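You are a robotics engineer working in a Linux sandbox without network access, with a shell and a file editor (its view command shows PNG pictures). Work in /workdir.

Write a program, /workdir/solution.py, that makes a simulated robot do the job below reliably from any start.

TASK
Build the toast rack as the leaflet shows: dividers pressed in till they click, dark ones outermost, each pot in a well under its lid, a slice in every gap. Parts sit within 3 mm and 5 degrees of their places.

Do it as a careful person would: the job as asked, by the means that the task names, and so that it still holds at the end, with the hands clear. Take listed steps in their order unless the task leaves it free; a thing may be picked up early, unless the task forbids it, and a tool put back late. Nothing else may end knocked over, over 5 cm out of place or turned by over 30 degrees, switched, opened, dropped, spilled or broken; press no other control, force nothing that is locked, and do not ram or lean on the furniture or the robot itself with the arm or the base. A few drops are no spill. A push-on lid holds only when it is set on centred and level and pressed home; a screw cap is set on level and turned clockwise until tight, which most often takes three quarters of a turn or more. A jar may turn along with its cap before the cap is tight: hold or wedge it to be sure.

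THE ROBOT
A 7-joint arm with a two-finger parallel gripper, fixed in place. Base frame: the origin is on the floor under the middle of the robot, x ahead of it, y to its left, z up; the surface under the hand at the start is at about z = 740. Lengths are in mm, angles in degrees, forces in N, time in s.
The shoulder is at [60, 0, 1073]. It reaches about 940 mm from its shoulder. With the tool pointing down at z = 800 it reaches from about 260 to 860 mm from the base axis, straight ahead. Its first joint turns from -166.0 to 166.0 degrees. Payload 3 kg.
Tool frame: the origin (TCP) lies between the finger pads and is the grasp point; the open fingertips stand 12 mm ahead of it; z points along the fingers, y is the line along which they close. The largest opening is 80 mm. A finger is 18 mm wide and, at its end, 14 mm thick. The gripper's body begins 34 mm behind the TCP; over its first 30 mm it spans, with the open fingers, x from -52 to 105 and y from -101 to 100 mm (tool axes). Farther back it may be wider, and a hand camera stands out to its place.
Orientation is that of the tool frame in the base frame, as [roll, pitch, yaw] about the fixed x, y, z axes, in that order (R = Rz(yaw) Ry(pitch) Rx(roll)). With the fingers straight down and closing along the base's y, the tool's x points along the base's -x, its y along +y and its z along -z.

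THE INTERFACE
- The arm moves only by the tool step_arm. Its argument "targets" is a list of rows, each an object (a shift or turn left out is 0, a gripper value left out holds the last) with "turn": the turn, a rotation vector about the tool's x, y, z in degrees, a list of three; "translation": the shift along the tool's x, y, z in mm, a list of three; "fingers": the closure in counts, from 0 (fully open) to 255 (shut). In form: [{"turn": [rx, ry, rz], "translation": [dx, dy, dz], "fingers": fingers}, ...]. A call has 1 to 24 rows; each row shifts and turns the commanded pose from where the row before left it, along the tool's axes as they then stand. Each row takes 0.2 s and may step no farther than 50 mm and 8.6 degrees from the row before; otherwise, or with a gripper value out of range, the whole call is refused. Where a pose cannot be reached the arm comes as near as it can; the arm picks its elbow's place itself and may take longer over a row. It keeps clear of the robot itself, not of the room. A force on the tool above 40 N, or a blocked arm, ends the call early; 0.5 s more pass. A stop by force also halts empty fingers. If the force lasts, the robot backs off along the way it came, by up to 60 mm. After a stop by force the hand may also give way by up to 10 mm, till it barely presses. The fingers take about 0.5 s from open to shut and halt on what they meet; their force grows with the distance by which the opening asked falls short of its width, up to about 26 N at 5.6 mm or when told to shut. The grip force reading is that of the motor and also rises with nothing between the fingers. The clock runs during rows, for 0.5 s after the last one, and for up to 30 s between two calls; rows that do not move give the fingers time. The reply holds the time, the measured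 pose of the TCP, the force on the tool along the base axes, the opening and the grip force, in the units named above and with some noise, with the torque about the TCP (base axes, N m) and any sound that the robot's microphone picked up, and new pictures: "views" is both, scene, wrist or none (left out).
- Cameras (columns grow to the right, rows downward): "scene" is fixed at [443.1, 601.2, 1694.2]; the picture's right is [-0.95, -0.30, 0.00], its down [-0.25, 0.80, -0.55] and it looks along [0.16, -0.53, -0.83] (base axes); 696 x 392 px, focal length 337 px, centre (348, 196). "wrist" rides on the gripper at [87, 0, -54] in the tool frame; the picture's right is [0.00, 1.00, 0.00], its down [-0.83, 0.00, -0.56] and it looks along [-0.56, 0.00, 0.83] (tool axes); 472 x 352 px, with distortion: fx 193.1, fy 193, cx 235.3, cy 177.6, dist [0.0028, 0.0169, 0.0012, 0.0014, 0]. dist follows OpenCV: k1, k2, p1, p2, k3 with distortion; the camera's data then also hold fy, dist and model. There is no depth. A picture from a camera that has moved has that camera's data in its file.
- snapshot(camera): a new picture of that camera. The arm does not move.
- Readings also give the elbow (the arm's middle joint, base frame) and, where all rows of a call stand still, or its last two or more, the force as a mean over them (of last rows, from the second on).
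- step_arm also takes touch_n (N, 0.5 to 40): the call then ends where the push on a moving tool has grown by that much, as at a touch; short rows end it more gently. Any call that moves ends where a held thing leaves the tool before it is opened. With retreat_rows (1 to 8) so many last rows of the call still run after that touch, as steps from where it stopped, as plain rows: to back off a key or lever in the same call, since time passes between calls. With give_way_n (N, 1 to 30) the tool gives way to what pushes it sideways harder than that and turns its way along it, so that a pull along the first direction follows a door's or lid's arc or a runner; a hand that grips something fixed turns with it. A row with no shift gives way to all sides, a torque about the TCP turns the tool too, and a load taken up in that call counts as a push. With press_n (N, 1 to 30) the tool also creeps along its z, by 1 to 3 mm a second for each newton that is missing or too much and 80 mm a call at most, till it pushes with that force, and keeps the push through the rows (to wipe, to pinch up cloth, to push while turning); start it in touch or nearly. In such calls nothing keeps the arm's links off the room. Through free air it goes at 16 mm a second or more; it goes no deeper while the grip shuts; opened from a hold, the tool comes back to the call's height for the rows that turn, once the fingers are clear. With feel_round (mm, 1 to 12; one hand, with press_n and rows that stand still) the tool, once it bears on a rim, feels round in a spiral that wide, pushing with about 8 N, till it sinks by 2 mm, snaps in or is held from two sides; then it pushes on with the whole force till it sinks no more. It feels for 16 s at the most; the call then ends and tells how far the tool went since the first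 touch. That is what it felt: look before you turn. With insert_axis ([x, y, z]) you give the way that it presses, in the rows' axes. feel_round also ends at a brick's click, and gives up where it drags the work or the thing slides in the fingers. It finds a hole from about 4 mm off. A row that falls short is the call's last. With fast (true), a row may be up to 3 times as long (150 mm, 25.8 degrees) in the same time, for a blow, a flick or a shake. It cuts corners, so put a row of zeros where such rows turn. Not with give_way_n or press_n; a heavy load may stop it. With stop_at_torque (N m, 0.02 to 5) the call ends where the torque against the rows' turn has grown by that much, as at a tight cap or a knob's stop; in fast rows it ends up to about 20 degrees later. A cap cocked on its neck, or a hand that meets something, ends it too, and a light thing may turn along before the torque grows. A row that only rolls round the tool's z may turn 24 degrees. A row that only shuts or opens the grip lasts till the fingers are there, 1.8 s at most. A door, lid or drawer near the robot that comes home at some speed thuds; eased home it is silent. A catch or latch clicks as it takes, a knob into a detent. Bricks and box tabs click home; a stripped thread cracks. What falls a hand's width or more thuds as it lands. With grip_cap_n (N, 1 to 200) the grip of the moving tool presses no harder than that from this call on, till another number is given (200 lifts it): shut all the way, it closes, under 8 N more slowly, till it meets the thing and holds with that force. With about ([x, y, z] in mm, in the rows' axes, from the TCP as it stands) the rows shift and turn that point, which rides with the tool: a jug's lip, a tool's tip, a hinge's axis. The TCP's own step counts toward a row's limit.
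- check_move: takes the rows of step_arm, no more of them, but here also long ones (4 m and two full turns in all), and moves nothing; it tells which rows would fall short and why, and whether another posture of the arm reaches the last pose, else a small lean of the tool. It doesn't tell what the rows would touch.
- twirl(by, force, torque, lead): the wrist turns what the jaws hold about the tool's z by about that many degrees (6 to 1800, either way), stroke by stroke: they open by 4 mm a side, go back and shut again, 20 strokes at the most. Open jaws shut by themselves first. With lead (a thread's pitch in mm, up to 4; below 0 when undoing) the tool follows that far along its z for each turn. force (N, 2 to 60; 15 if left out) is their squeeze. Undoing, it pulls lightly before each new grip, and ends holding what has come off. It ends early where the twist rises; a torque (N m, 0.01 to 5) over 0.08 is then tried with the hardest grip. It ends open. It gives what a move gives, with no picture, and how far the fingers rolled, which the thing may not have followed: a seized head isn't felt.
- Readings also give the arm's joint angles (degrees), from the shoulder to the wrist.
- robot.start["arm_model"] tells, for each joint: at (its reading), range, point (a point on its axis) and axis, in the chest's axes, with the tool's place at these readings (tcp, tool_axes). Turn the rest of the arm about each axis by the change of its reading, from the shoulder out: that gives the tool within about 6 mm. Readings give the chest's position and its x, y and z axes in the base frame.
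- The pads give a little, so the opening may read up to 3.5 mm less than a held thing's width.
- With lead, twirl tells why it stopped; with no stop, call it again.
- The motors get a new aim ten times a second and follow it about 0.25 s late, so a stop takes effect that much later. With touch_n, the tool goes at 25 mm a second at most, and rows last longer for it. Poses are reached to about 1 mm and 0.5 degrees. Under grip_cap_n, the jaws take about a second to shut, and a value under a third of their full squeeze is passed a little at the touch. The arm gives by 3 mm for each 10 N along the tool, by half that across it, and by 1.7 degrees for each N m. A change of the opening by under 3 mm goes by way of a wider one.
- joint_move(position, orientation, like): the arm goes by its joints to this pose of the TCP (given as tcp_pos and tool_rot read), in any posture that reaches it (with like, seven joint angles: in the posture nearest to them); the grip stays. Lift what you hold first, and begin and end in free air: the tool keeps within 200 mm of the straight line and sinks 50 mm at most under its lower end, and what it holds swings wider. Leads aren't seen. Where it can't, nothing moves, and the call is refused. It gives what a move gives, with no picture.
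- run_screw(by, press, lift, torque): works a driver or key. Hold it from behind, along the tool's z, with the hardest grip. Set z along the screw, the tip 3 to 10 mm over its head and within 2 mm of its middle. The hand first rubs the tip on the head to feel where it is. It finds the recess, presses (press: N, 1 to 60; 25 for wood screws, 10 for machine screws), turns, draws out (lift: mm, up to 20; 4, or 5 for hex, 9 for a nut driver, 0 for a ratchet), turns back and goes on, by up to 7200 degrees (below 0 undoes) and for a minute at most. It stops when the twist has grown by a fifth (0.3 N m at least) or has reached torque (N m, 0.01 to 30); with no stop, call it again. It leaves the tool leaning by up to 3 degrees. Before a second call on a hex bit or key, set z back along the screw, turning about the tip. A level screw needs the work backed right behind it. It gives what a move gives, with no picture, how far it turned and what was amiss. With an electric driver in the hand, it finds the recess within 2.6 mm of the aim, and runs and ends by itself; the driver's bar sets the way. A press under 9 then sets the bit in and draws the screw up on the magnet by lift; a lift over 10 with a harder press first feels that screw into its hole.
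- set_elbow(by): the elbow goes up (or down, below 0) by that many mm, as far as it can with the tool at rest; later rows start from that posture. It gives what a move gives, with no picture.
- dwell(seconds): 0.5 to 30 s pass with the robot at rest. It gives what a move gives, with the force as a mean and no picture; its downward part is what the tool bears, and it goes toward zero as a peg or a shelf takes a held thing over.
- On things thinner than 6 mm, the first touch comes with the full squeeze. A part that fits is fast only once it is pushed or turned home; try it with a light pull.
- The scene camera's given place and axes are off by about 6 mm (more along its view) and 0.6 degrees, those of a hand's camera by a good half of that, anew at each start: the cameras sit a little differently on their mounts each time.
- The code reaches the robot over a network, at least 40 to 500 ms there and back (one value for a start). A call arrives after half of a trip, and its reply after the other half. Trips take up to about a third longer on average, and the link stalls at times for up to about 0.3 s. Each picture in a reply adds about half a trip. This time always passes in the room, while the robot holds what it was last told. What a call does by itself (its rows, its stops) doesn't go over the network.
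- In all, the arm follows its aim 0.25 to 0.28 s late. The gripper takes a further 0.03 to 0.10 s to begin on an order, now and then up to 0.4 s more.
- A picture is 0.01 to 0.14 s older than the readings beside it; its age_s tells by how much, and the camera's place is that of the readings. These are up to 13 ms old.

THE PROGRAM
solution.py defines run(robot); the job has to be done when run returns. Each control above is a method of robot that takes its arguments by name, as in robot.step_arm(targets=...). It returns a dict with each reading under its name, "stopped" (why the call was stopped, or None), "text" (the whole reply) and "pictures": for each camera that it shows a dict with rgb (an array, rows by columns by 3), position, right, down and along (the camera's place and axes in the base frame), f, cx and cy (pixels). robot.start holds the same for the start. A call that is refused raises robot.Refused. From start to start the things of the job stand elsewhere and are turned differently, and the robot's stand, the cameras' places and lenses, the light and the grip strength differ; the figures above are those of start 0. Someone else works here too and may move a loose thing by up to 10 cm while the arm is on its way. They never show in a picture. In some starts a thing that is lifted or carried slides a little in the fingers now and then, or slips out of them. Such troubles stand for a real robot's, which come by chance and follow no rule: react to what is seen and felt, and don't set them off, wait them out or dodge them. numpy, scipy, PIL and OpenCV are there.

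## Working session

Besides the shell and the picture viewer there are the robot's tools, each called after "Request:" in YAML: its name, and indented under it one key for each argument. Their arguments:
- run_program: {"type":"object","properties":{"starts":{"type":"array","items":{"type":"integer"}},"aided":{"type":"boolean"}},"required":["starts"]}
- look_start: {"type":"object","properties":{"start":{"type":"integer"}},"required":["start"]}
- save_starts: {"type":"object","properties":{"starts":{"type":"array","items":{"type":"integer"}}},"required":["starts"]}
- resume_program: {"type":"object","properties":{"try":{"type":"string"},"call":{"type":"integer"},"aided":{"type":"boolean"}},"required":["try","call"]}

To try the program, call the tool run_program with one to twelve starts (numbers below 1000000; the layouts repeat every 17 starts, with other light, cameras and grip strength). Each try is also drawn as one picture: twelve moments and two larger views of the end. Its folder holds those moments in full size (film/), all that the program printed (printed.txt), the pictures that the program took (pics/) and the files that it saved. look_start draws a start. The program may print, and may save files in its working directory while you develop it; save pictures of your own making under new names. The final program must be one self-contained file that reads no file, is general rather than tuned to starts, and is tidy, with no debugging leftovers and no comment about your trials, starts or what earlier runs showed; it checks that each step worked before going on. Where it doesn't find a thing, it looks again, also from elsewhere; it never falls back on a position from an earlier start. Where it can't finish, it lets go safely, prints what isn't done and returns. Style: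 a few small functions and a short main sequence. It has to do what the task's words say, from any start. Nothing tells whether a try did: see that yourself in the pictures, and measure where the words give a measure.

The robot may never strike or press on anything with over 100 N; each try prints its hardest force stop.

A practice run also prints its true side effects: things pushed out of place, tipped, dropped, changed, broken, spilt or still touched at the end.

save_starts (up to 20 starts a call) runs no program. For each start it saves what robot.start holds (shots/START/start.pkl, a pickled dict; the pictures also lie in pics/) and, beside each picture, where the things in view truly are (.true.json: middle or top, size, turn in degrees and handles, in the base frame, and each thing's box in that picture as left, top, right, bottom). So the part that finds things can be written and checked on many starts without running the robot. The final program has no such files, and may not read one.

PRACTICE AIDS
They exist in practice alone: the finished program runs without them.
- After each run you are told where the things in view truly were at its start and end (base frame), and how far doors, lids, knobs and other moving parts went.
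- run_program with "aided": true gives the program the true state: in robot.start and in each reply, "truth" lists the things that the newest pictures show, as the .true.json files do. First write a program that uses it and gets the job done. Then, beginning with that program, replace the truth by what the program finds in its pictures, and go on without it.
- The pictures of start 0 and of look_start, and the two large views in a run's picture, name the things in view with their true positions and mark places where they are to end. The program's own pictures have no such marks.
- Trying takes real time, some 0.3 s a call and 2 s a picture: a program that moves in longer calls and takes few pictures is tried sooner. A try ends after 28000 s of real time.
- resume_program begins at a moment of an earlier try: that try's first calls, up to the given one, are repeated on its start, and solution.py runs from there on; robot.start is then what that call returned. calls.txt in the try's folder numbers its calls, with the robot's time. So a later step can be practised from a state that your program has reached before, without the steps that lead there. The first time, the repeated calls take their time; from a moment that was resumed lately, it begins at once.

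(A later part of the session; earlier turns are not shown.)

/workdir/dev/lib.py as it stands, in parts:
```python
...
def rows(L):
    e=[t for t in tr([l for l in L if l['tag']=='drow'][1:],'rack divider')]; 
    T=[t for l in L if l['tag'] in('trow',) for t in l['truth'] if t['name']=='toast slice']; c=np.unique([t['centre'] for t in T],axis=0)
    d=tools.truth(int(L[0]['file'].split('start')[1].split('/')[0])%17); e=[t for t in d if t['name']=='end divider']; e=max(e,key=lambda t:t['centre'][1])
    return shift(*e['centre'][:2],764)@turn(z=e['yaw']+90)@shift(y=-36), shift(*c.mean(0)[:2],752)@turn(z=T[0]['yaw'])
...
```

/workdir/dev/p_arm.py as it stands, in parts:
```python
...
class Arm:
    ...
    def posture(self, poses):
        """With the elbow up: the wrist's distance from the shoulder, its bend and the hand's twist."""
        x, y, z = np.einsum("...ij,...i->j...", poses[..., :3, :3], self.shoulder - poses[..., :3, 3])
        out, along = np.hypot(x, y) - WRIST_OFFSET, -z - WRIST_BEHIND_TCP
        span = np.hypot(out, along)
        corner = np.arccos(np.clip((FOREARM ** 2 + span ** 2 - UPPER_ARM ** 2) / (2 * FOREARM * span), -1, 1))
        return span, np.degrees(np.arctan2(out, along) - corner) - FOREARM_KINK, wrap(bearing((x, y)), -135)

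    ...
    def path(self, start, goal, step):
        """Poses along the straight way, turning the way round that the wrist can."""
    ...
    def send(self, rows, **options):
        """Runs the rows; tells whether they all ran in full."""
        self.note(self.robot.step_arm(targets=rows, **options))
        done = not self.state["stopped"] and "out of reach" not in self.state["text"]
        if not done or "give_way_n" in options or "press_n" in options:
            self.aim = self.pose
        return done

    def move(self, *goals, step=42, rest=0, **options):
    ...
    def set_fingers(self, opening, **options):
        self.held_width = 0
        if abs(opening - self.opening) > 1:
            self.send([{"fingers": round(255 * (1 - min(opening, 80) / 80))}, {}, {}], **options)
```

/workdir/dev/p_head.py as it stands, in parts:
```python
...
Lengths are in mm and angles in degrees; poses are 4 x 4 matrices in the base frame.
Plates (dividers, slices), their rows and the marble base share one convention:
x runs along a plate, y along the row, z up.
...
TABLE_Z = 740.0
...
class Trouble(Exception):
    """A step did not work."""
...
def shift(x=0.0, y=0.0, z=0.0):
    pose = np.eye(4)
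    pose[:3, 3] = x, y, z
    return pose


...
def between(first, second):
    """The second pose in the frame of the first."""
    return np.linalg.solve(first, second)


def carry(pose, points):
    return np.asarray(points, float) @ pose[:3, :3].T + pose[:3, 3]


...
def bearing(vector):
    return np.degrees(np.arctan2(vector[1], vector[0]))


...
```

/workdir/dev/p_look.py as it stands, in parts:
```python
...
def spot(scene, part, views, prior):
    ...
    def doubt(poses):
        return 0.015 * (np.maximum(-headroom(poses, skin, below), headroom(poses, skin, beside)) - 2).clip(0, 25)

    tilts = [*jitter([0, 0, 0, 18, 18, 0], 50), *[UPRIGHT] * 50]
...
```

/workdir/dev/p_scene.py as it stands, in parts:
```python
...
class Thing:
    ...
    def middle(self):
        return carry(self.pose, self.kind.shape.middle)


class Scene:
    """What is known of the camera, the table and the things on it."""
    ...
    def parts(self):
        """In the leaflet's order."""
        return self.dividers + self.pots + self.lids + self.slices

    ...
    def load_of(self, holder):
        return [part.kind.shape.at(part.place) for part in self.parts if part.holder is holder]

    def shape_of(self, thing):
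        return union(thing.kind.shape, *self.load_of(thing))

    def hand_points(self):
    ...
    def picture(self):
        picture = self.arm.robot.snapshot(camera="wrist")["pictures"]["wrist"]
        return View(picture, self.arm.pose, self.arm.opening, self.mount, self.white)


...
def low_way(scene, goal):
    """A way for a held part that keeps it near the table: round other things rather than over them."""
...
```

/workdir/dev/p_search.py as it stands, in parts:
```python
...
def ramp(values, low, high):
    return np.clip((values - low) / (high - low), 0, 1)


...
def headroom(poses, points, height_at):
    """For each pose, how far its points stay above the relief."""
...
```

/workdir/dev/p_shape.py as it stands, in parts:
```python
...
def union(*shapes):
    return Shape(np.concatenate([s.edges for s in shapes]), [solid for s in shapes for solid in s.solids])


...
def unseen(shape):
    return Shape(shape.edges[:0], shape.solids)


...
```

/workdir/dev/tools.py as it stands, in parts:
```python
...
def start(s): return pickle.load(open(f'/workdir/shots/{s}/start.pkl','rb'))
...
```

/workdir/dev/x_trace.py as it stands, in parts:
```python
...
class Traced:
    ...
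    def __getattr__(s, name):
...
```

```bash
        views += close + (sweep(scene, attempt // 2) if attempt % 2 else [])
        part.place = spot(scene, part, views, lambda cells: scene.on_table(cells) * (1 - np.max([t(cells) for t in tried], 0)))[1]
    raise Missing(f"the {part} is not to be seen")


# ---------------------------------------------------------------- the survey

def calibrate_on_base(scene, views):
    """Finds the camera's true mount and its white from the marble, and the base's exact place."""
    base = scene.base
    views += look_round(scene, base.pose[:3, 3], ((-80, 10, 230), (0, -15, 250), (0, 30, 200), (90, 10, 230), (170, 0, 230)))
    pose, scene.mount = calibrate(BASE.shape, base.pose, views, [])
    base.place = min(pose, pose @ turn(z=180), key=lambda p: abs(scene.arm.posture(p @ hand_down(0))[2] - 15))
    marble = carry(pose, lattice((-50, -40, 40, 50), range(-170, 171, 10), [0]))
    scene.white[:] = np.percentile(colours_at(marble, views), 75, axis=0)


def assign_seats(scene):
    """Dark dividers go outermost. Parts nearest to the base go first, to the seats farthest from them."""
    base = scene.base
    for row in scene.dividers, scene.slices:
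        row.sort(key=lambda part: (part.colour == "dark", np.linalg.norm(part.middle - base.middle)))
    for group, offsets in (scene.dividers[:5], places(5)), (scene.dividers[5:], places(7)[::6]), (scene.slices, places(6)):
        nearest_first = sorted(offsets, key=lambda y: np.linalg.norm(carry(base.pose, [0, y, 0]) - group[0].middle))
        for part, y in zip(group, reversed(nearest_first)):
            part.seat = shift(y=y)


def survey(scene):
    scene.arm.set_fingers(80)
    views = sweep(scene, 0)
    scene.white[:] = brightest_white(views)
    find_holder(scene, scene.base, views)
    calibrate_on_base(scene, views[:])
    scene.table = table_outline(views)
    for row in scene.board, scene.comb:
        find_holder(scene, row, views)
    guesses = scene.arm.polar(scene.heading, 820, TABLE_Z) @ jitter([100, 200, 0, 0, 0, 12], 15000)
    scene.leaflet.place = search(LEAFLET.shape, "white", guesses, views + [scene.overview] * 3, scene.solids(), FLAT)[1]
    for row in scene.board, scene.comb:
        shape = scene.shape_of(row)
        tops = carry(row.pose, lattice([0], (-70, 0, 70), [shape.points[:, 2].max()]))
        close = [view for top in tops for view in look(scene, top, scene.arm.heading(row.pose[:3, 3]), 15, 200)]
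        row.place = fit(shape, row.pose, close, scene.solids(row), FLAT, (5, 3, 2, 2))
    for divider in sorted(scene.dividers, key=lambda part: np.median(colours_at(carry(part.pose, DIVIDER_CREST), close)))[:2]:
        divider.colour = "dark"
    assign_seats(scene)
    views += close
    for part in sorted(scene.pots + scene.lids, key=lambda part: -spot(scene, part, views, scene.on_table)[0]):
        score, part.place = spot(scene, part, views, scene.on_table)
        if score < PART_SEEN:
            find(scene, part)
E
cat >> p_search.py <<'E'


def colours_at(points, views):
    return np.vstack([sample(v.rgb, v.pixels(points))[sample(v.clear, v.pixels(points)) > 0.99] for v in views])


def near(centre, radius):
    return lambda points: np.exp(-(np.linalg.norm(points[..., :2] - centre[:2], axis=-1) / radius) ** 4)


def seen_from_above(shape):
    """Leaves out the edges that a row of parts mostly hides from itself."""
    if len(shape.solids) < 4:
        return shape
    edges = shape.edges[shape.edges[:, 2:, 2].max(1) > 0.3]
    return Shape(edges[~hidden(edges[:, 0, :3], 300 * UP, shape.solids)], shape.solids)


def levelled(shape, pose, ground):
    """Stands a nearly level pose squarely on the ground, if that is flat."""
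    axis = abs(pose[2, :3]).argmax()
    tilt = np.degrees(np.cross(pose[:3, axis] * np.sign(pose[2, axis]), UP))
    middle = carry(pose, shape.middle)
    level = shift(*middle) @ turn(*tilt) @ shift(*-middle) @ pose
    skin = carry(level, shape.skin)
    gap = (skin[:, 2] - ground(skin)).min()
    return shift(z=-gap) @ level if np.linalg.norm(tilt) < 9 and abs(gap) < 4 and np.ptp(ground(skin)) < 1 else pose
E
cat > p_job.py <<'E'


# ---------------------------------------------------------------- planning

def hand_costs(scene, part, tools, openings):
    """How awkward or tight each tool pose is at the part; infinite where the hand does not fit."""
    costs = (scene.arm.strain(tools) + scene.arm.strain(shift(z=55) @ tools)) / 2 + 12 * (1 + tools[..., 2, 2])
    for margin, penalty, with_fingers in (7.5, np.inf, False), (-1.5, np.inf, True), (1.5, 3, True), (7.5, 2, True):
        ground = scene.ground(margin, part)
        for opening in set(openings):
            chosen = np.isfinite(costs) & np.equal(openings, opening)
            gaps = headroom(tools[chosen], finger_points(opening) if with_fingers else HAND_BODY, ground)
            costs[chosen] += np.where(gaps < (0.5 if with_fingers else 2.5), penalty, 0)
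    return costs


def grip_costs(scene, part, poses, rolls=UPRIGHT):
    """A table over the part's poses and its grips: the tool poses and their costs."""
    grips = part.kind.grips
    tools = (poses[:, None] @ np.array([grip.pose for grip in grips]) @ rolls).reshape(-1, len(grips), 4, 4)
    return tools, hand_costs(scene, part, tools, [grip.opening for grip in grips]) + [grip.cost / 2 for grip in grips]


def resting_places(scene, part):
    """Poses on free parts of the table where the part may be set down for a new grip, and their costs."""
    grounds, spots = [scene.ground(margin, part) for margin in (40, 70, 100, 130)], []
    for radius in (440, 520, 600):
        ring = np.array([scene.arm.polar(scene.heading + side, radius, TABLE_Z)[:3, 3] for side in range(-70, 71, 3)])
        crowding = sum(ground(ring) > TABLE_Z + 1 for ground in grounds) + 6 * ramp(inside(scene.table, ring), 130, 30)
        best = np.argmin(crowding + np.linalg.norm(ring - part.middle, axis=1) / 500)
        spots.append((ring[best], crowding[best] ** 3))
    options = list(product(spots, ROUND, part.kind.rests))
    poses = np.array([shift(*spot) @ turn(z=z) @ rest @ shift(*-part.kind.shape.middle) for (spot, _), z, (rest, _) in options])
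    poses[:, 2, 3] -= headroom(poses, part.kind.shape.skin, lambda _: TABLE_Z)
    return poses, np.array([REGRIP_COST + crowding + risk for (_, crowding), _, (_, risk) in options])


def plan(scene, part):
    """The first move on the cheapest way to the seat: the grip, the tool's pose and the part's goal, or None."""
    kind, rolls = part.kind, np.array([0, -12, 12, -24, 24])
    spins = np.array([turn(z=z) for z in kind.spins])
    picks, taking = grip_costs(scene, part, part.pose @ spins, np.array([[[turn(x=roll)]] for roll in rolls]))
    taking += np.repeat(abs(rolls) / 2, len(spins))[:, None]
    goals = scene.base.pose @ part.seat @ spins
    slants = [np.degrees(np.arccos(-grip.pose[2, 2])) * 0.4 if grip.width == kind.grips[0].width else np.inf for grip in kind.grips]
    placing = seating = grip_costs(scene, part, goals)[1] + slants
    if (taking.min(0) + seating.min(0)).min() > REGRIP_COST:
        rests, stops = resting_places(scene, part)
        goals, resting = np.vstack([goals, rests]), grip_costs(scene, part, rests)[1]
        for _ in range(3):
            placing = np.vstack([seating, resting + (stops + (resting + placing.min(0)).min(1))[:, None]])
    costs = taking.min(0) + placing.min(0)
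    best = costs.argmin()
    if np.isfinite(costs[best]):
        return kind.grips[best], picks[taking[:, best].argmin(), best], goals[placing[:, best].argmin()]
    return None


# ---------------------------------------------------------------- handling

def clear_of(part, tool):
    """The tool pose drawn back, upward along the fingers' faces, until the fingertips are over the part."""
    back = unit(UP - tool[2, 1] * tool[:3, 1])
    height = ((carry(part.pose, part.kind.shape.skin) - tool[:3, 3]) @ back).max()
    return shift(*back * (height + 32)) @ tool


def pick_up(scene, part, grip, tool, wary):
    arm, hold = scene.arm, between(part.pose, tool)
    arm.set_fingers(grip.opening)
    travel(scene, clear_of(part, tool))
    if not confirm(scene, part, [scene.picture()]) and wary:
        raise Trouble("it is not where it was")
    tool = part.pose @ hold
    arm.settle(clear_of(part, tool), 1.2)
    if not arm.move(tool, step=5, touch_n=4) and np.linalg.norm(between(tool, arm.pose)[:3, 3]) > 3:
        raise Trouble("the fingers met something on the way down")
    arm.settle(tool, 1.0)
    arm.set_fingers(0, grip_cap_n=part.kind.squeeze)
    if abs(arm.opening + 1 - grip.width) > 4.5:
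        arm.set_fingers(grip.opening)
        raise Trouble("the fingers did not close on it")
    held = np.linalg.inv(grip.pose)
    part.place, part.holder = shift(*between(arm.pose, tool)[:3, 3] * [1, 0, 1]) @ held, arm
    arm.held_width = arm.opening


def check_hold(scene, part, view):
    """Corrects the part's place in the hand if the picture shows that it has slid."""
    tool, shape = scene.arm.pose, part.kind.shape
    slide = between(tool, fit(shape.at(part.place), tool, [view], [], IN_HAND, (8, 6, 4, 3, 2, 2)))
    if np.linalg.norm(between(part.place, slide @ part.place)[:3, 3]) > (3.5 if part.kind is SLICE else 2):
        part.place = slide @ part.place


def bring(scene, part, goal):
    """Carries the part to a little over its goal; gives a picture from there."""
    travel(scene, shift(z=part.kind.depth + 18) @ goal @ np.linalg.inv(part.place), low_way)
    view = scene.picture()
    check_hold(scene, part, view)
    return view


def enter(scene, part, seat):
    """Feels for the seat's mouth round where the pictures put it; tells whether the part went in."""
    arm = scene.arm
    for x, y in (0, 0), (2, 0), (-2, 0), (0, 2), (0, -2), (4, 0), (-4, 0):
        over = scene.base.pose @ seat @ shift(x, y, part.kind.depth + 3) @ np.linalg.inv(part.place)
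        arm.move(over, step=10)
        arm.settle(over, 0.6, part.place[:3, 3])
        if arm.lift(-7.5, step=1.5, rest=3, touch_n=12) and arm.push < 5.5:
            return True
        arm.lift(8)
    return False


def insert(scene, part, seat):
    arm, base = scene.arm, scene.base
    if not (confirm(scene, base, [bring(scene, part, base.pose @ seat)]) and enter(scene, part, seat)):
        find_holder(scene, base, look_round(scene, base.middle))
        bring(scene, part, base.pose @ seat)
        if not enter(scene, part, seat):
            raise Trouble("it does not go in")
    home = (base.pose @ seat @ np.linalg.inv(part.place))[2, 3]
    if part.kind is SLICE:
        arm.lift(home + 5 - arm.aim[2, 3], step=5, touch_n=4)
    if part.kind in (DIVIDER, LID):
        arm.relax()
        arm.lift(home - 3.5 - arm.aim[2, 3], step=2, rest=3)
        arm.move(arm.pose)
        arm.relax()
    else:
        arm.lift(home - 4 - arm.aim[2, 3], step=1, touch_n=2.5)
    return abs(arm.pose[2, 3] - home) < 3.5


def set_down(scene, part, goal):
    bring(scene, part, goal)
    over = shift(z=6) @ goal @ np.linalg.inv(part.place)
    scene.arm.move(over, step=8, touch_n=4)
    scene.arm.settle(over, 2)
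    scene.arm.lift(-12, step=1, touch_n=2)


def release(scene, part, opening):
    part.place, part.holder = part.pose, None
    scene.arm.set_fingers(opening)
    scene.arm.move(clear_of(part, scene.arm.aim), step=12, rest=1)


def press(scene, point, tool, force):
    """Sets the shut fingertips on a point from above and pushes."""
    scene.arm.set_fingers(0, grip_cap_n=25)
    travel(scene, moved_to(tool, point + 27 * UP))
    scene.arm.lift(-35, step=2, touch_n=force)


def click_home(scene):
    """Presses the dividers in the base, the newest first, until a click has been heard for each."""
    seated = [divider for divider in scene.dividers if divider.holder is scene.base]
    for divider in reversed(seated):
        if scene.arm.clicks < len(seated):
            press(scene, carry(divider.pose, DIVIDER_CREST).mean(0), divider.pose @ hand_down(0), 18)
    scene.arm.clicks = len(seated)


def drag(scene, part):
    """Slides a part that cannot be gripped where it lies into the open, under the shut fingertips."""
    skin, below, round_about = carry(part.pose, part.kind.shape.skin), scene.ground(-1.5, part), scene.ground(22, part)
    start = np.append(part.middle[:2], relief(part.kind.shape.at(part.pose).solids, 9)(part.middle))
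    tools, options = np.array([shift(*start + 12 * UP) @ hand_down(heading) for heading in ROUND]), []
    for heading, length in product(ROUND, (40, 70, 100, 140)):
        slides = np.linspace(0, length, 12)[:, None] * turn(z=heading)[:3, 0]
        trail = skin + slides[:, None]
        climb = max(0, (below(trail) - trail[..., 2]).max())
        slides[:, 2] = np.linspace(0, min(0, below(trail[-1]).max() + 12 - start[2]), 12)
        costs = hand_costs(scene, part, np.array([shift(*slide) @ tools for slide in slides[::11]]), [0]).sum(0)
        cost = costs.min() + 3 * climb + length / 30 + 10 * (np.ptp(round_about(trail[-1])) > 1)
        options.append((cost + 50 * ramp(inside(scene.table, trail[-1]).min(), 60, 0), tools[costs.argmin()], slides[-1]))
    cost, tool, slide = min(options, key=lambda option: option[0] + RANDOM.uniform(0, 3))
    if np.isinf(cost):
        raise Trouble("the hand cannot get at it")
    press(scene, start, tool, 3)
    scene.arm.move(shift(*slide[:2]) @ scene.arm.aim, step=6, press_n=5)
    part.place, part.holder = shift(*slide[:2]) @ part.pose, None


def advance(scene, part, wary):
    """Takes the part to its seat, or one move nearer to that."""
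    move = plan(scene, part)
    if not move:
        drag(scene, part)
        return
    grip, tool, goal = move
    pick_up(scene, part, grip, tool, wary)
    seat = between(scene.base.pose, goal)
    if not np.allclose(seat[:3, 3], part.seat[:3, 3], atol=1):
        set_down(scene, part, goal)
        release(scene, part, grip.opening)
        return
    deep_enough = insert(scene, part, seat)
    release(scene, part, grip.opening)
    part.place, part.holder, views = part.seat, scene.base, [scene.picture()]
    if not (deep_enough and confirm(scene, part, views)):
        part.place, part.holder = part.pose, None
    confirm(scene, scene.base, views)


def let_go(scene, part):
    """Ends a move that went wrong: what is still held is set down on whatever is below."""
    arm = scene.arm
    with suppress(Trouble):
        if arm.held_width:
            arm.lift(TABLE_Z - arm.aim[2, 3], step=5, touch_n=3)
            release(scene, part, arm.opening + 9)
    if part.holder is arm:
        part.place, part.holder = part.pose, None
    arm.rise()


def install(scene, part):
    """Works on a part until it sits in the base, looking afresh after every move and every mishap."""
    mishaps = 0
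    for _ in range(14):
        try:
            if part.holder and mishaps:
                find_holder(scene, part.holder, look_round(scene, part.middle))
            if not part.holder or mishaps > 2:
                find(scene, part)
            if part.holder is not scene.base:
                advance(scene, part, wary=mishaps % 2 == 0)
            if part.holder is scene.base:
                if part.kind is not SLICE:
                    click_home(scene)
                return
        except Trouble as trouble:
            print(f"{part}: {trouble}")
            mishaps += 1
            let_go(scene, part)
            if isinstance(trouble, Missing):
                return


def run(robot):
    scene = Scene(Arm(robot))
    try:
        survey(scene)
        for part in scene.parts:
            install(scene, part)
            if part.holder is not scene.base:
                break
    except Trouble as trouble:
        print(trouble)
    scene.arm.lift(max(0, SAFE_Z + 80 - scene.arm.aim[2, 3]))
    left = [str(part) for part in scene.parts if part.holder is not scene.base]
    print("Not in place: " + ", ".join(left) if left else "The toast rack is built.")
E
python3 - <<'E'
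s=open('/workdir/dev/p_head.py').read()
s=s.replace('from dataclasses','from contextlib import suppress\nfrom dataclasses')
s=s.replace('''FREE = (20''','''
# Slack of a fit, along and about x, y and z.
FREE = (20''').replace('''FLAT = (20, 20, 0, 0, 0, 10)
''','''FLAT = (20, 20, 0, 0, 0, 10)
NUDGE = (4, 4, 0, 0, 0, 2)
IN_HAND = (1, 0.3, 5, 0.3, 2, 0.3)

# Scores from which the pictures count as showing a thing.
GLIMPSED, HOLDER_SEEN, SEATED_SEEN, PART_SEEN = 0.15, 0.25, 0.35, 0.72

REGRIP_COST = 40
''').replace('''    """A step did not work."""
''','''    """A step did not work."""


class Missing(Trouble):
    """A part is nowhere to be seen."""
''')
open('/workdir/dev/p_head.py','w').write(s)
s=open('/workdir/dev/p_kit.py').read()
s=s.replace('\nSLICE = Kind','DIVIDER_CREST = lattice(range(-20, 11, 5), [0], [61.5])\n\nSLICE = Kind')
open('/workdir/dev/p_kit.py','w').write(s)
s=open('/workdir/dev/p_search.py').read()
s=s.replace('"dividers"','"divider"')
s=s.replace('''    cell, corners = 1.5, np.vstack([c[:, :2] for c, _ in solids])
    origin = corners.min(0) - 40
    heights = np.full(np.int32((corners.max(0) + 40 - origin) / cell)[::-1], TABLE_Z, np.float32)
''','''    cell, corners = max(1.5, margin / 8), np.vstack([c[:, :2] for c, _ in solids] or [(0, 0)])
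    origin = corners.min(0) - margin - 40
    heights = np.full(np.int32((corners.max(0) + margin + 40 - origin) / cell)[::-1], TABLE_Z, np.float32)
''').replace("tops.min(1))","tops.min(1).clip(max=corners[:, 2].max()))")
open('/workdir/dev/p_search.py','w').write(s)
E
cat tools.py; grep -h heard ../runs/010_*/trace.txt | grep -o "heard[^']*" | sort | uniq -c; grep -h -o "\['stopped[^]]*\]" ../runs/010_*/trace.txt | sed 's/[0-9]\+/N/g' | sort | uniq -c; grep -h "out of reach" ../runs/010_*/trace.txt | head -3
```

```text
import json,pickle,glob,os,numpy as np,cv2
from PIL import Image
def start(s): return pickle.load(open(f'/workdir/shots/{s}/start.pkl','rb'))
def truth(s):
    seen={}
    for c in ['scene','wrist']:
        for t in json.load(open(f'/workdir/shots/{s}/pics/000_{c}.true.json'))['things']:
            seen[(t['name'],tuple(t['centre']))]=t
    return list(seen.values())
def load(p):
    d=json.load(open(p[:-4]+'.json')); d={k:(np.array(v,float) if isinstance(v,list) else v) for k,v in d.items()}
    d['rgb']=np.array(Image.open(p).convert('RGB')); return d
def ray(c,u,v):
    x,y=(u-c['cx'])/c['f'],(v-c['cy'])/c.get('fy',c['f'])
    if 'dist' in c:
        K=np.array([[c['f'],0,c['cx']],[0,c['fy'],c['cy']],[0,0,1]])
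        x,y=cv2.undistortPoints(np.array([[[u,v]]],float),K,np.array(c['dist'],float)).ravel()
    return c['along']+x*c['right']+y*c['down']
def hit(c,u,v,z):
    r=ray(c,u,v); return c['position']+r*(z-c['position'][2])/r[2]
def montage(ims,out,cols=3,scale=1):
    ims=[np.array(Image.open(i).convert('RGB')) if isinstance(i,str) else i for i in ims]
    ims=[cv2.resize(i,None,fx=scale,fy=scale,interpolation=cv2.INTER_CUBIC if scale>=1 else cv2.INTER_AREA) for i in ims]
    h=max(i.shape[0] for i in ims); w=max(i.shape[1] for i in ims)
    M=np.zeros((h*((len(ims)+cols-1)//cols),w*cols,3),np.uint8)
    for k,i in enumerate(ims): M[h*(k//cols):h*(k//cols)+i.shape[0],w*(k%cols):w*(k%cols)+i.shape[1]]=i if i.ndim==3 else i[...,None]
    Image.fromarray(M).save(out)
def project(c,P):
    d=np.asarray(P,float)-c['position']; z=d@c['along']; x=d@c['right']/z; y=d@c['down']/z
    if 'dist' in c:
        k1,k2,p1,p2,k3=c['dist']; r=x*x+y*y; g=1+k1*r+k2*r*r+k3*r**3
        x,y=x*g+2*p1*x*y+p2*(r+2*x*x), y*g+p1*(r+2*y*y)+2*p2*x*y
    return np.stack([c['cx']+c['f']*x,c['cy']+c.get('fy',c['f'])*y],-1)
def plane(c,o,ex,ey,w,h,s=3):
    u,v=np.meshgrid(np.arange(-w*s//2,w*s//2+1)/s,np.arange(-h*s//2,h*s//2+1)/s)
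    q=project(c,np.array(o)+u[...,None]*np.array(ex)+v[...,None]*np.array(ey)).astype(np.float32)
    return cv2.remap(c['rgb'],q[...,0],q[...,1],cv2.INTER_CUBIC)
def grid(im,s=3,step=10):
    im=im.copy();h,w=im.shape[:2]
    for k in range(-60,60):
        for j in range(-60,60):
            x,y=int(w//2+k*step*s),int(h//2+j*step*s)
            if 0<=x<w and 0<=y<h: cv2.circle(im,(x,y),2 if k%5==0 and j%5==0 else 1,(0,255,255) if k and j else (255,0,255),-1)
    return im
def ax(y): y=np.radians(y); return np.array([np.cos(y),np.sin(y),0])
def runlog(run):
    d=glob.glob(f'/workdir/runs/{run:03d}_*')[0] if isinstance(run,int) else run
    L=pickle.load(open(d+'/log.pkl','rb'))
    fs=[f for f in sorted(glob.glob(d+'/pics/*.png')) if not os.path.basename(f).startswith('000_')]
    i=0
    for l in L:
        while not (l['cam'] in fs[i] and np.allclose(json.load(open(fs[i][:-4]+'.json'))['position'],l['position'],atol=.01)): i+=1
        l['file']=fs[i]; i+=1
    return L
def label(im,t):
    im=np.ascontiguousarray(im); cv2.putText(im,t,(3,14),0,.5,(0,255,255),1,cv2.LINE_AA); return im
def show(L,out='/workdir/pics/b.png',cols=4,scale=.85): montage([label(load(l['file'])['rgb'],l['tag']) for l in L],out,cols,scale)
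     74 heard: snap
     16 ['stopped in row N: the force on the tool changed by as much as was ask']
     69 ['stopped in row N: the force on the tool changed by as much as was aske']
      2 ['stopped in row N: the held thing left the tool; the commanded pose is ']
      2 ['stopped in row N: the held thing left the tool; the commanded pose is']
3 5.1 0  {'by': 150} [176.7, -556.7, 1091.4] [-180.0, -14.2, 101.7] F [-0.7, -0.5, 0.3] T [0.01, 0.01, -0.01] w 79.9 0.1 ['out of reach, approached as far as the arm can: row 1'] J [-46.0, 14.1, -35.9, 98.0, 7.3, 84.8, -5.3]
76 119.9 0  {'by': 150} [562.5, -232.4, 859.3] [-180.0, 0.1, 88.8] F [0.1, 0.7, -1.1] T [0.0, 0.01, 0.02] w 22.4 0.0 ['out of reach, approached as far as the arm can: row 1'] J [1.8, 22.3, -26.0, 126.3, 16.9, 34.6, 54.7]
104 162.4 0  {'by': 150} [596.8, -231.9, 859.6] [-180.0, 0.2, 88.9] F [0.5, 0.8, 0.8] T [0.01, 0.04, -0.03] w 22.5 0.0 ['out of reach, approached as far as the arm can: row 1'] J [-6.6, 25.0, -16.7, 119.7, 11.4, 36.7, 60.1]
```

```bash
cd /workdir/dev; python3 - <<'E'
s=open('p_scene.py').read()
s=s.replace('''        return union(thing.kind.shape, *self.load_of(thing))
''','''        """A row is told by the parts in it, the base by its own edges."""
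        return union(thing.kind.shape, *(unseen(load) if thing is self.base else load for load in self.load_of(thing)))
''')
open('p_scene.py','w').write(s)
s=open('p_look.py').read()
s=s.replace('''        return 0.015 * (np.maximum(-headroom(poses, skin, below), headroom(poses, skin, beside)) - 2).clip(0, 25)
''','''        sunk_or_afloat = np.maximum(-headroom(poses, skin, below), headroom(poses, skin, beside))
        return 0.375 * ramp(sunk_or_afloat, 2, 27) + 0.2 * ramp(headroom(poses, skin, lambda _: TABLE_Z), 30, 50)
''')
open('p_look.py','w').write(s)
E
cat > x_dev.py <<'E'

import pickle, time, copy
class D: log = []; ev = []; truth = []; scene = None; drops = {}; forced = None
def P(*a): print('%4.0f' % D.scene.arm.state['clock'], *a, flush=True)
def tname(p): return {'divider': 'end divider' if p.colour == 'dark' else 'rack divider', 'slice': 'toast slice', 'pot': p.colour + ' pot', 'lid': p.colour + ' pot lid', 'base': 'marble base'}.get(p.kind.name)
def err(p, pose=None, views=None):
    pose = p.pose if pose is None else pose; c = carry(pose, p.kind.shape.middle)
    T = [t for n in ([v.n for v in views] if views else [-1]) for t in D.log[n]['truth'] if t['name'] == tname(p)]
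    tl = round(np.degrees(np.arccos(np.clip(pose[2, 2], -1, 1))))
    if not T: return f'at {c.round()} tilt {tl}'
    t = min(T, key=lambda t: np.linalg.norm(t['centre'] - c))
    return f"err {(pose[:3, :3].T @ (c - t['centre'])).round(1)} tilt {tl}/{t['tilt']}"
def event(tag, part, views=()):
    s = D.scene; r, o, st = s.arm.robot, s.overview, s.arm.state; s.arm.robot = s.overview = None; s.arm.state = {k: v for k, v in st.items() if k != 'pictures'}
    def enc(t): return dict(kind=t.kind.name, colour=t.colour, place=t.place, seat=t.seat, holder=None if t.holder is None else 'arm' if t.holder is s.arm else t.holder.kind.name)
    D.ev.append(copy.deepcopy(dict(tag=tag, part=s.parts.index(part) if part in s.parts else part.kind.name, views=[v.n for v in views], things=[enc(t) for t in [s.base, s.leaflet, s.comb, s.board] + s.parts], mount=s.mount, white=s.white, table=s.table, heading=s.heading, arm={k: v for k, v in vars(s.arm).items()})))
    s.arm.robot, s.overview, s.arm.state = r, o, st
    return len(D.ev) - 1
def wrapf(name, after):
    f = globals()[name]
    def g(scene, part, *a, **k):
        views = next((x for x in a if isinstance(x, list)), [x for x in a if isinstance(x, View)])
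        n = event(name, part, views); t = time.process_time(); o = f(scene, part, *a, **k)
        P(f'#{n}', name, part, after(scene, part, o, views, *a), '%.0fs' % (time.process_time() - t) if time.process_time() - t > 2 else ''); return o
    globals()[name] = g
def rp(p): return f"{p[:3, 3].round()} lean {np.degrees(np.arccos(-p[2, 2].clip(-1, 1))):.0f} post {np.round(D.scene.arm.posture(p))}"
wrapf('judge', lambda s, p, o, v, pose, *a: f'{o[0]:.2f} moved {(carry(between(pose, o[1]), p.kind.shape.middle) - p.kind.shape.middle).round(1)} {err(p, o[1], v)}')
wrapf('spot', lambda s, p, o, v, *a: f'{o[0]:.2f} {err(p, o[1], v)}')
wrapf('examine', lambda s, p, o, v, *a: f'{o:.2f} {err(p, None, v)} {p.middle.round()} views {[x.n for x in v]}')
wrapf('find_holder', lambda s, p, o, v, *a: f'{D.score:.2f} {p.pose[:3, 3].round()} {bearing(p.pose[:3, 0]):.1f}')
wrapf('plan', lambda s, p, o, v: o and f'w {o[0].width} at {o[0].pose[:3, 3]} pick {rp(o[1])} place {rp(o[2] @ o[0].pose)} up {o[2][2, :3].round(1)}')
wrapf('check_hold', lambda s, p, o, v, *a: f"{err(p)} slid {(p.place - D.ev[-1]['things'][4 + s.parts.index(p)]['place'])[:3, 3].round(1)} w {s.arm.opening}")
wrapf('enter', lambda s, p, o, v, seat: f'{o} {between(s.base.pose @ seat, p.pose)[:3, 3].round(1)}')
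wrapf('insert', lambda s, p, o, v, seat: f'{o} {between(s.base.pose @ seat, p.pose)[:3, 3].round(1)} clicks {s.arm.clicks}')
wrapf('drag', lambda s, p, o, v: p.middle.round())
_search, _picture, _press, _low, _bring, _init = search, Scene.picture, press, low_way, bring, Scene.__init__
def search(*a, **k):
    o = _search(*a, **k); D.score = o[0]; return o
def press(scene, *a):
    _press(scene, *a); P('press', scene.arm.pose[:3, 3], scene.arm.push, scene.arm.clicks)
def picture(s):
    v = _picture(s); v.n = len(D.log) - 1; return v
def init(s, arm): D.scene = s; _init(s, arm)
Scene.picture, Scene.__init__ = picture, init
def bring(scene, part, goal):
    i = scene.parts.index(part)
    if i in D.drops:
        arm = scene.arm; g = shift(z=part.kind.depth + 18) @ goal @ np.linalg.inv(part.place)
        w = [arm.aim, *low_way(scene, g), g]; w = [p for a, b in zip(w, w[1:]) for p in arm.path(a, b, 42)]
        k = max(1, int(len(w) * D.drops.pop(i))); wd = arm.held_width; arm.held_width = 0
        arm.move(*w[:max(0, k - 6)]); D.forced = round(255 * (1 - min(80, wd + 9) / 80)); arm.move(*w[max(0, k - 6):k + 2])
        arm.set_fingers(0); P('FORCED DROP', part, k, len(w), arm.pose[:3, 3].round(), arm.opening)
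        if arm.opening > 3: arm.set_fingers(wd + 9)
        raise Trouble('forced')
    return _bring(scene, part, goal)
class Dev(Traced):
    def snapshot(s, camera):
        o = Traced.__getattr__(s, 'snapshot')(camera=camera); a = D.scene.arm
        D.log.append(dict(tag=str(len(D.log)), cam=camera, tool=a.pose, truth=o.get('truth', []), opening=a.opening, clock=a.state['clock'], position=o['pictures'][camera]['position'])); return o
    def step_arm(s, targets, **k):
        if D.forced is not None: targets[max(0, len(targets) - 3)]['fingers'] = D.forced; D.forced = None
        return Traced.__getattr__(s, 'step_arm')(targets=targets, **k)
_job = run
def run(robot):
    rng = np.random.default_rng(int(robot.start['pictures']['scene']['rgb'].sum()) + SEED)
    D.drops = {int(i): rng.uniform(.1, 1) for group, n in DROPS for i in rng.choice(group, n, replace=False)}
    try: _job(Dev(robot))
    finally:
        pickle.dump(D.log, open('log.pkl', 'wb')); pickle.dump(D.ev, open('ev.pkl', 'wb'))
E
cat > build.sh <<'E'
cd /workdir/dev; cat p_head.py p_shape.py p_kit.py p_view.py p_search.py p_arm.py p_scene.py p_look.py p_job.py > final.py
if [ "$1" = final ]; then cp final.py ../solution.py; else (cat final.py x_trace.py; echo "DROPS = ${1:-[]}; SEED = ${2:-0}"; cat x_dev.py x_quiet.py) > ../solution.py; fi; wc -l final.py
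E
bash build.sh; cd ..; time python3 -c "
import solution as s
print([len(k.grips) for k in (s.DIVIDER,s.SLICE,s.POT,s.LID)], [len(k.shape.skin) for k in (s.DIVIDER,s.SLICE,s.POT,s.LID)])"
```

```text
1278 final.py
[518, 104, 392, 248] [82, 90, 120, 52]
real	0m0.616s
user	0m0.587s
sys	0m0.081s
```

Request:
run_program:
  starts: [2]
  aided: true

```text
start 2: the program ran to its end; ended at 714 s after 383 calls; force stops 0; side effects: none; picture: runs/013_start2/film.png
truly, at the start (base frame, mm): marble base middle [584.0, -28.0, 753.0], turned -81.0 degrees; jam pot middle [620.0, 500.0, 764.0], turned 94.0 degrees; jam pot lid middle [463.0, 329.0, 754.0], turned -33.0 degrees; honey pot middle [479.0, 237.0, 764.0], turned -127.0 degrees; honey pot lid middle [569.0, 276.0, 764.0], turned -5.0 degrees; toast slice middle [563.0, -283.0, 804.0], turned 5.0 degrees; toast slice middle [567.0, -319.0, 804.0], turned 5.0 degrees; toast slice middle [570.0, -354.0, 804.0], turned 5.0 degrees; toast slice middle [573.0, -390.0, 804.0], turned 5.0 degrees; toast slice middle [576.0, -426.0, 804.0], turned 5.0 degrees; toast slice middle [579.0, -462.0, 804.0], turned 5.0 degrees; end divider middle [665.0, 356.0, 789.0], turned -90.0 degrees; rack divider middle [665.0, 428.0, 789.0], turned -90.0 degrees; rack divider middle [665.0, 392.0, 789.0], turned -90.0 degrees; rack divider middle [665.0, 320.0, 789.0], turned -90.0 degrees; rack divider middle [665.0, 248.0, 789.0], turned -90.0 degrees
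truly, at the end (base frame, mm): marble base middle [583.0, -29.0, 753.0], turned -81.0 degrees; jam pot middle [557.0, 120.0, 776.0], turned 136.0 degrees; jam pot lid middle [558.0, 121.0, 807.0], turned -8.0 degrees; honey pot middle [607.0, -179.0, 776.0], turned 140.0 degrees; honey pot lid middle [607.0, -178.0, 807.0], turned -86.0 degrees; toast slice middle [568.0, 60.0, 818.0], turned 9.0 degrees; toast slice middle [571.0, 23.0, 818.0], turned 10.0 degrees; toast slice middle [581.0, -11.0, 818.0], turned 9.0 degrees; toast slice middle [586.0, -47.0, 818.0], turned 10.0 degrees; toast slice middle [592.0, -81.0, 818.0], turned 10.0 degrees; toast slice middle [598.0, -117.0, 818.0], turned 9.0 degrees; end divider middle [565.0, 78.0, 791.0], turned -81.0 degrees; rack divider middle [571.0, 42.0, 791.0], turned -81.0 degrees; rack divider middle [577.0, 7.0, 791.0], turned -80.0 degrees; rack divider middle [583.0, -29.0, 791.0], turned -80.0 degrees; rack divider middle [589.0, -64.0, 791.0], turned -81.0 degrees
```

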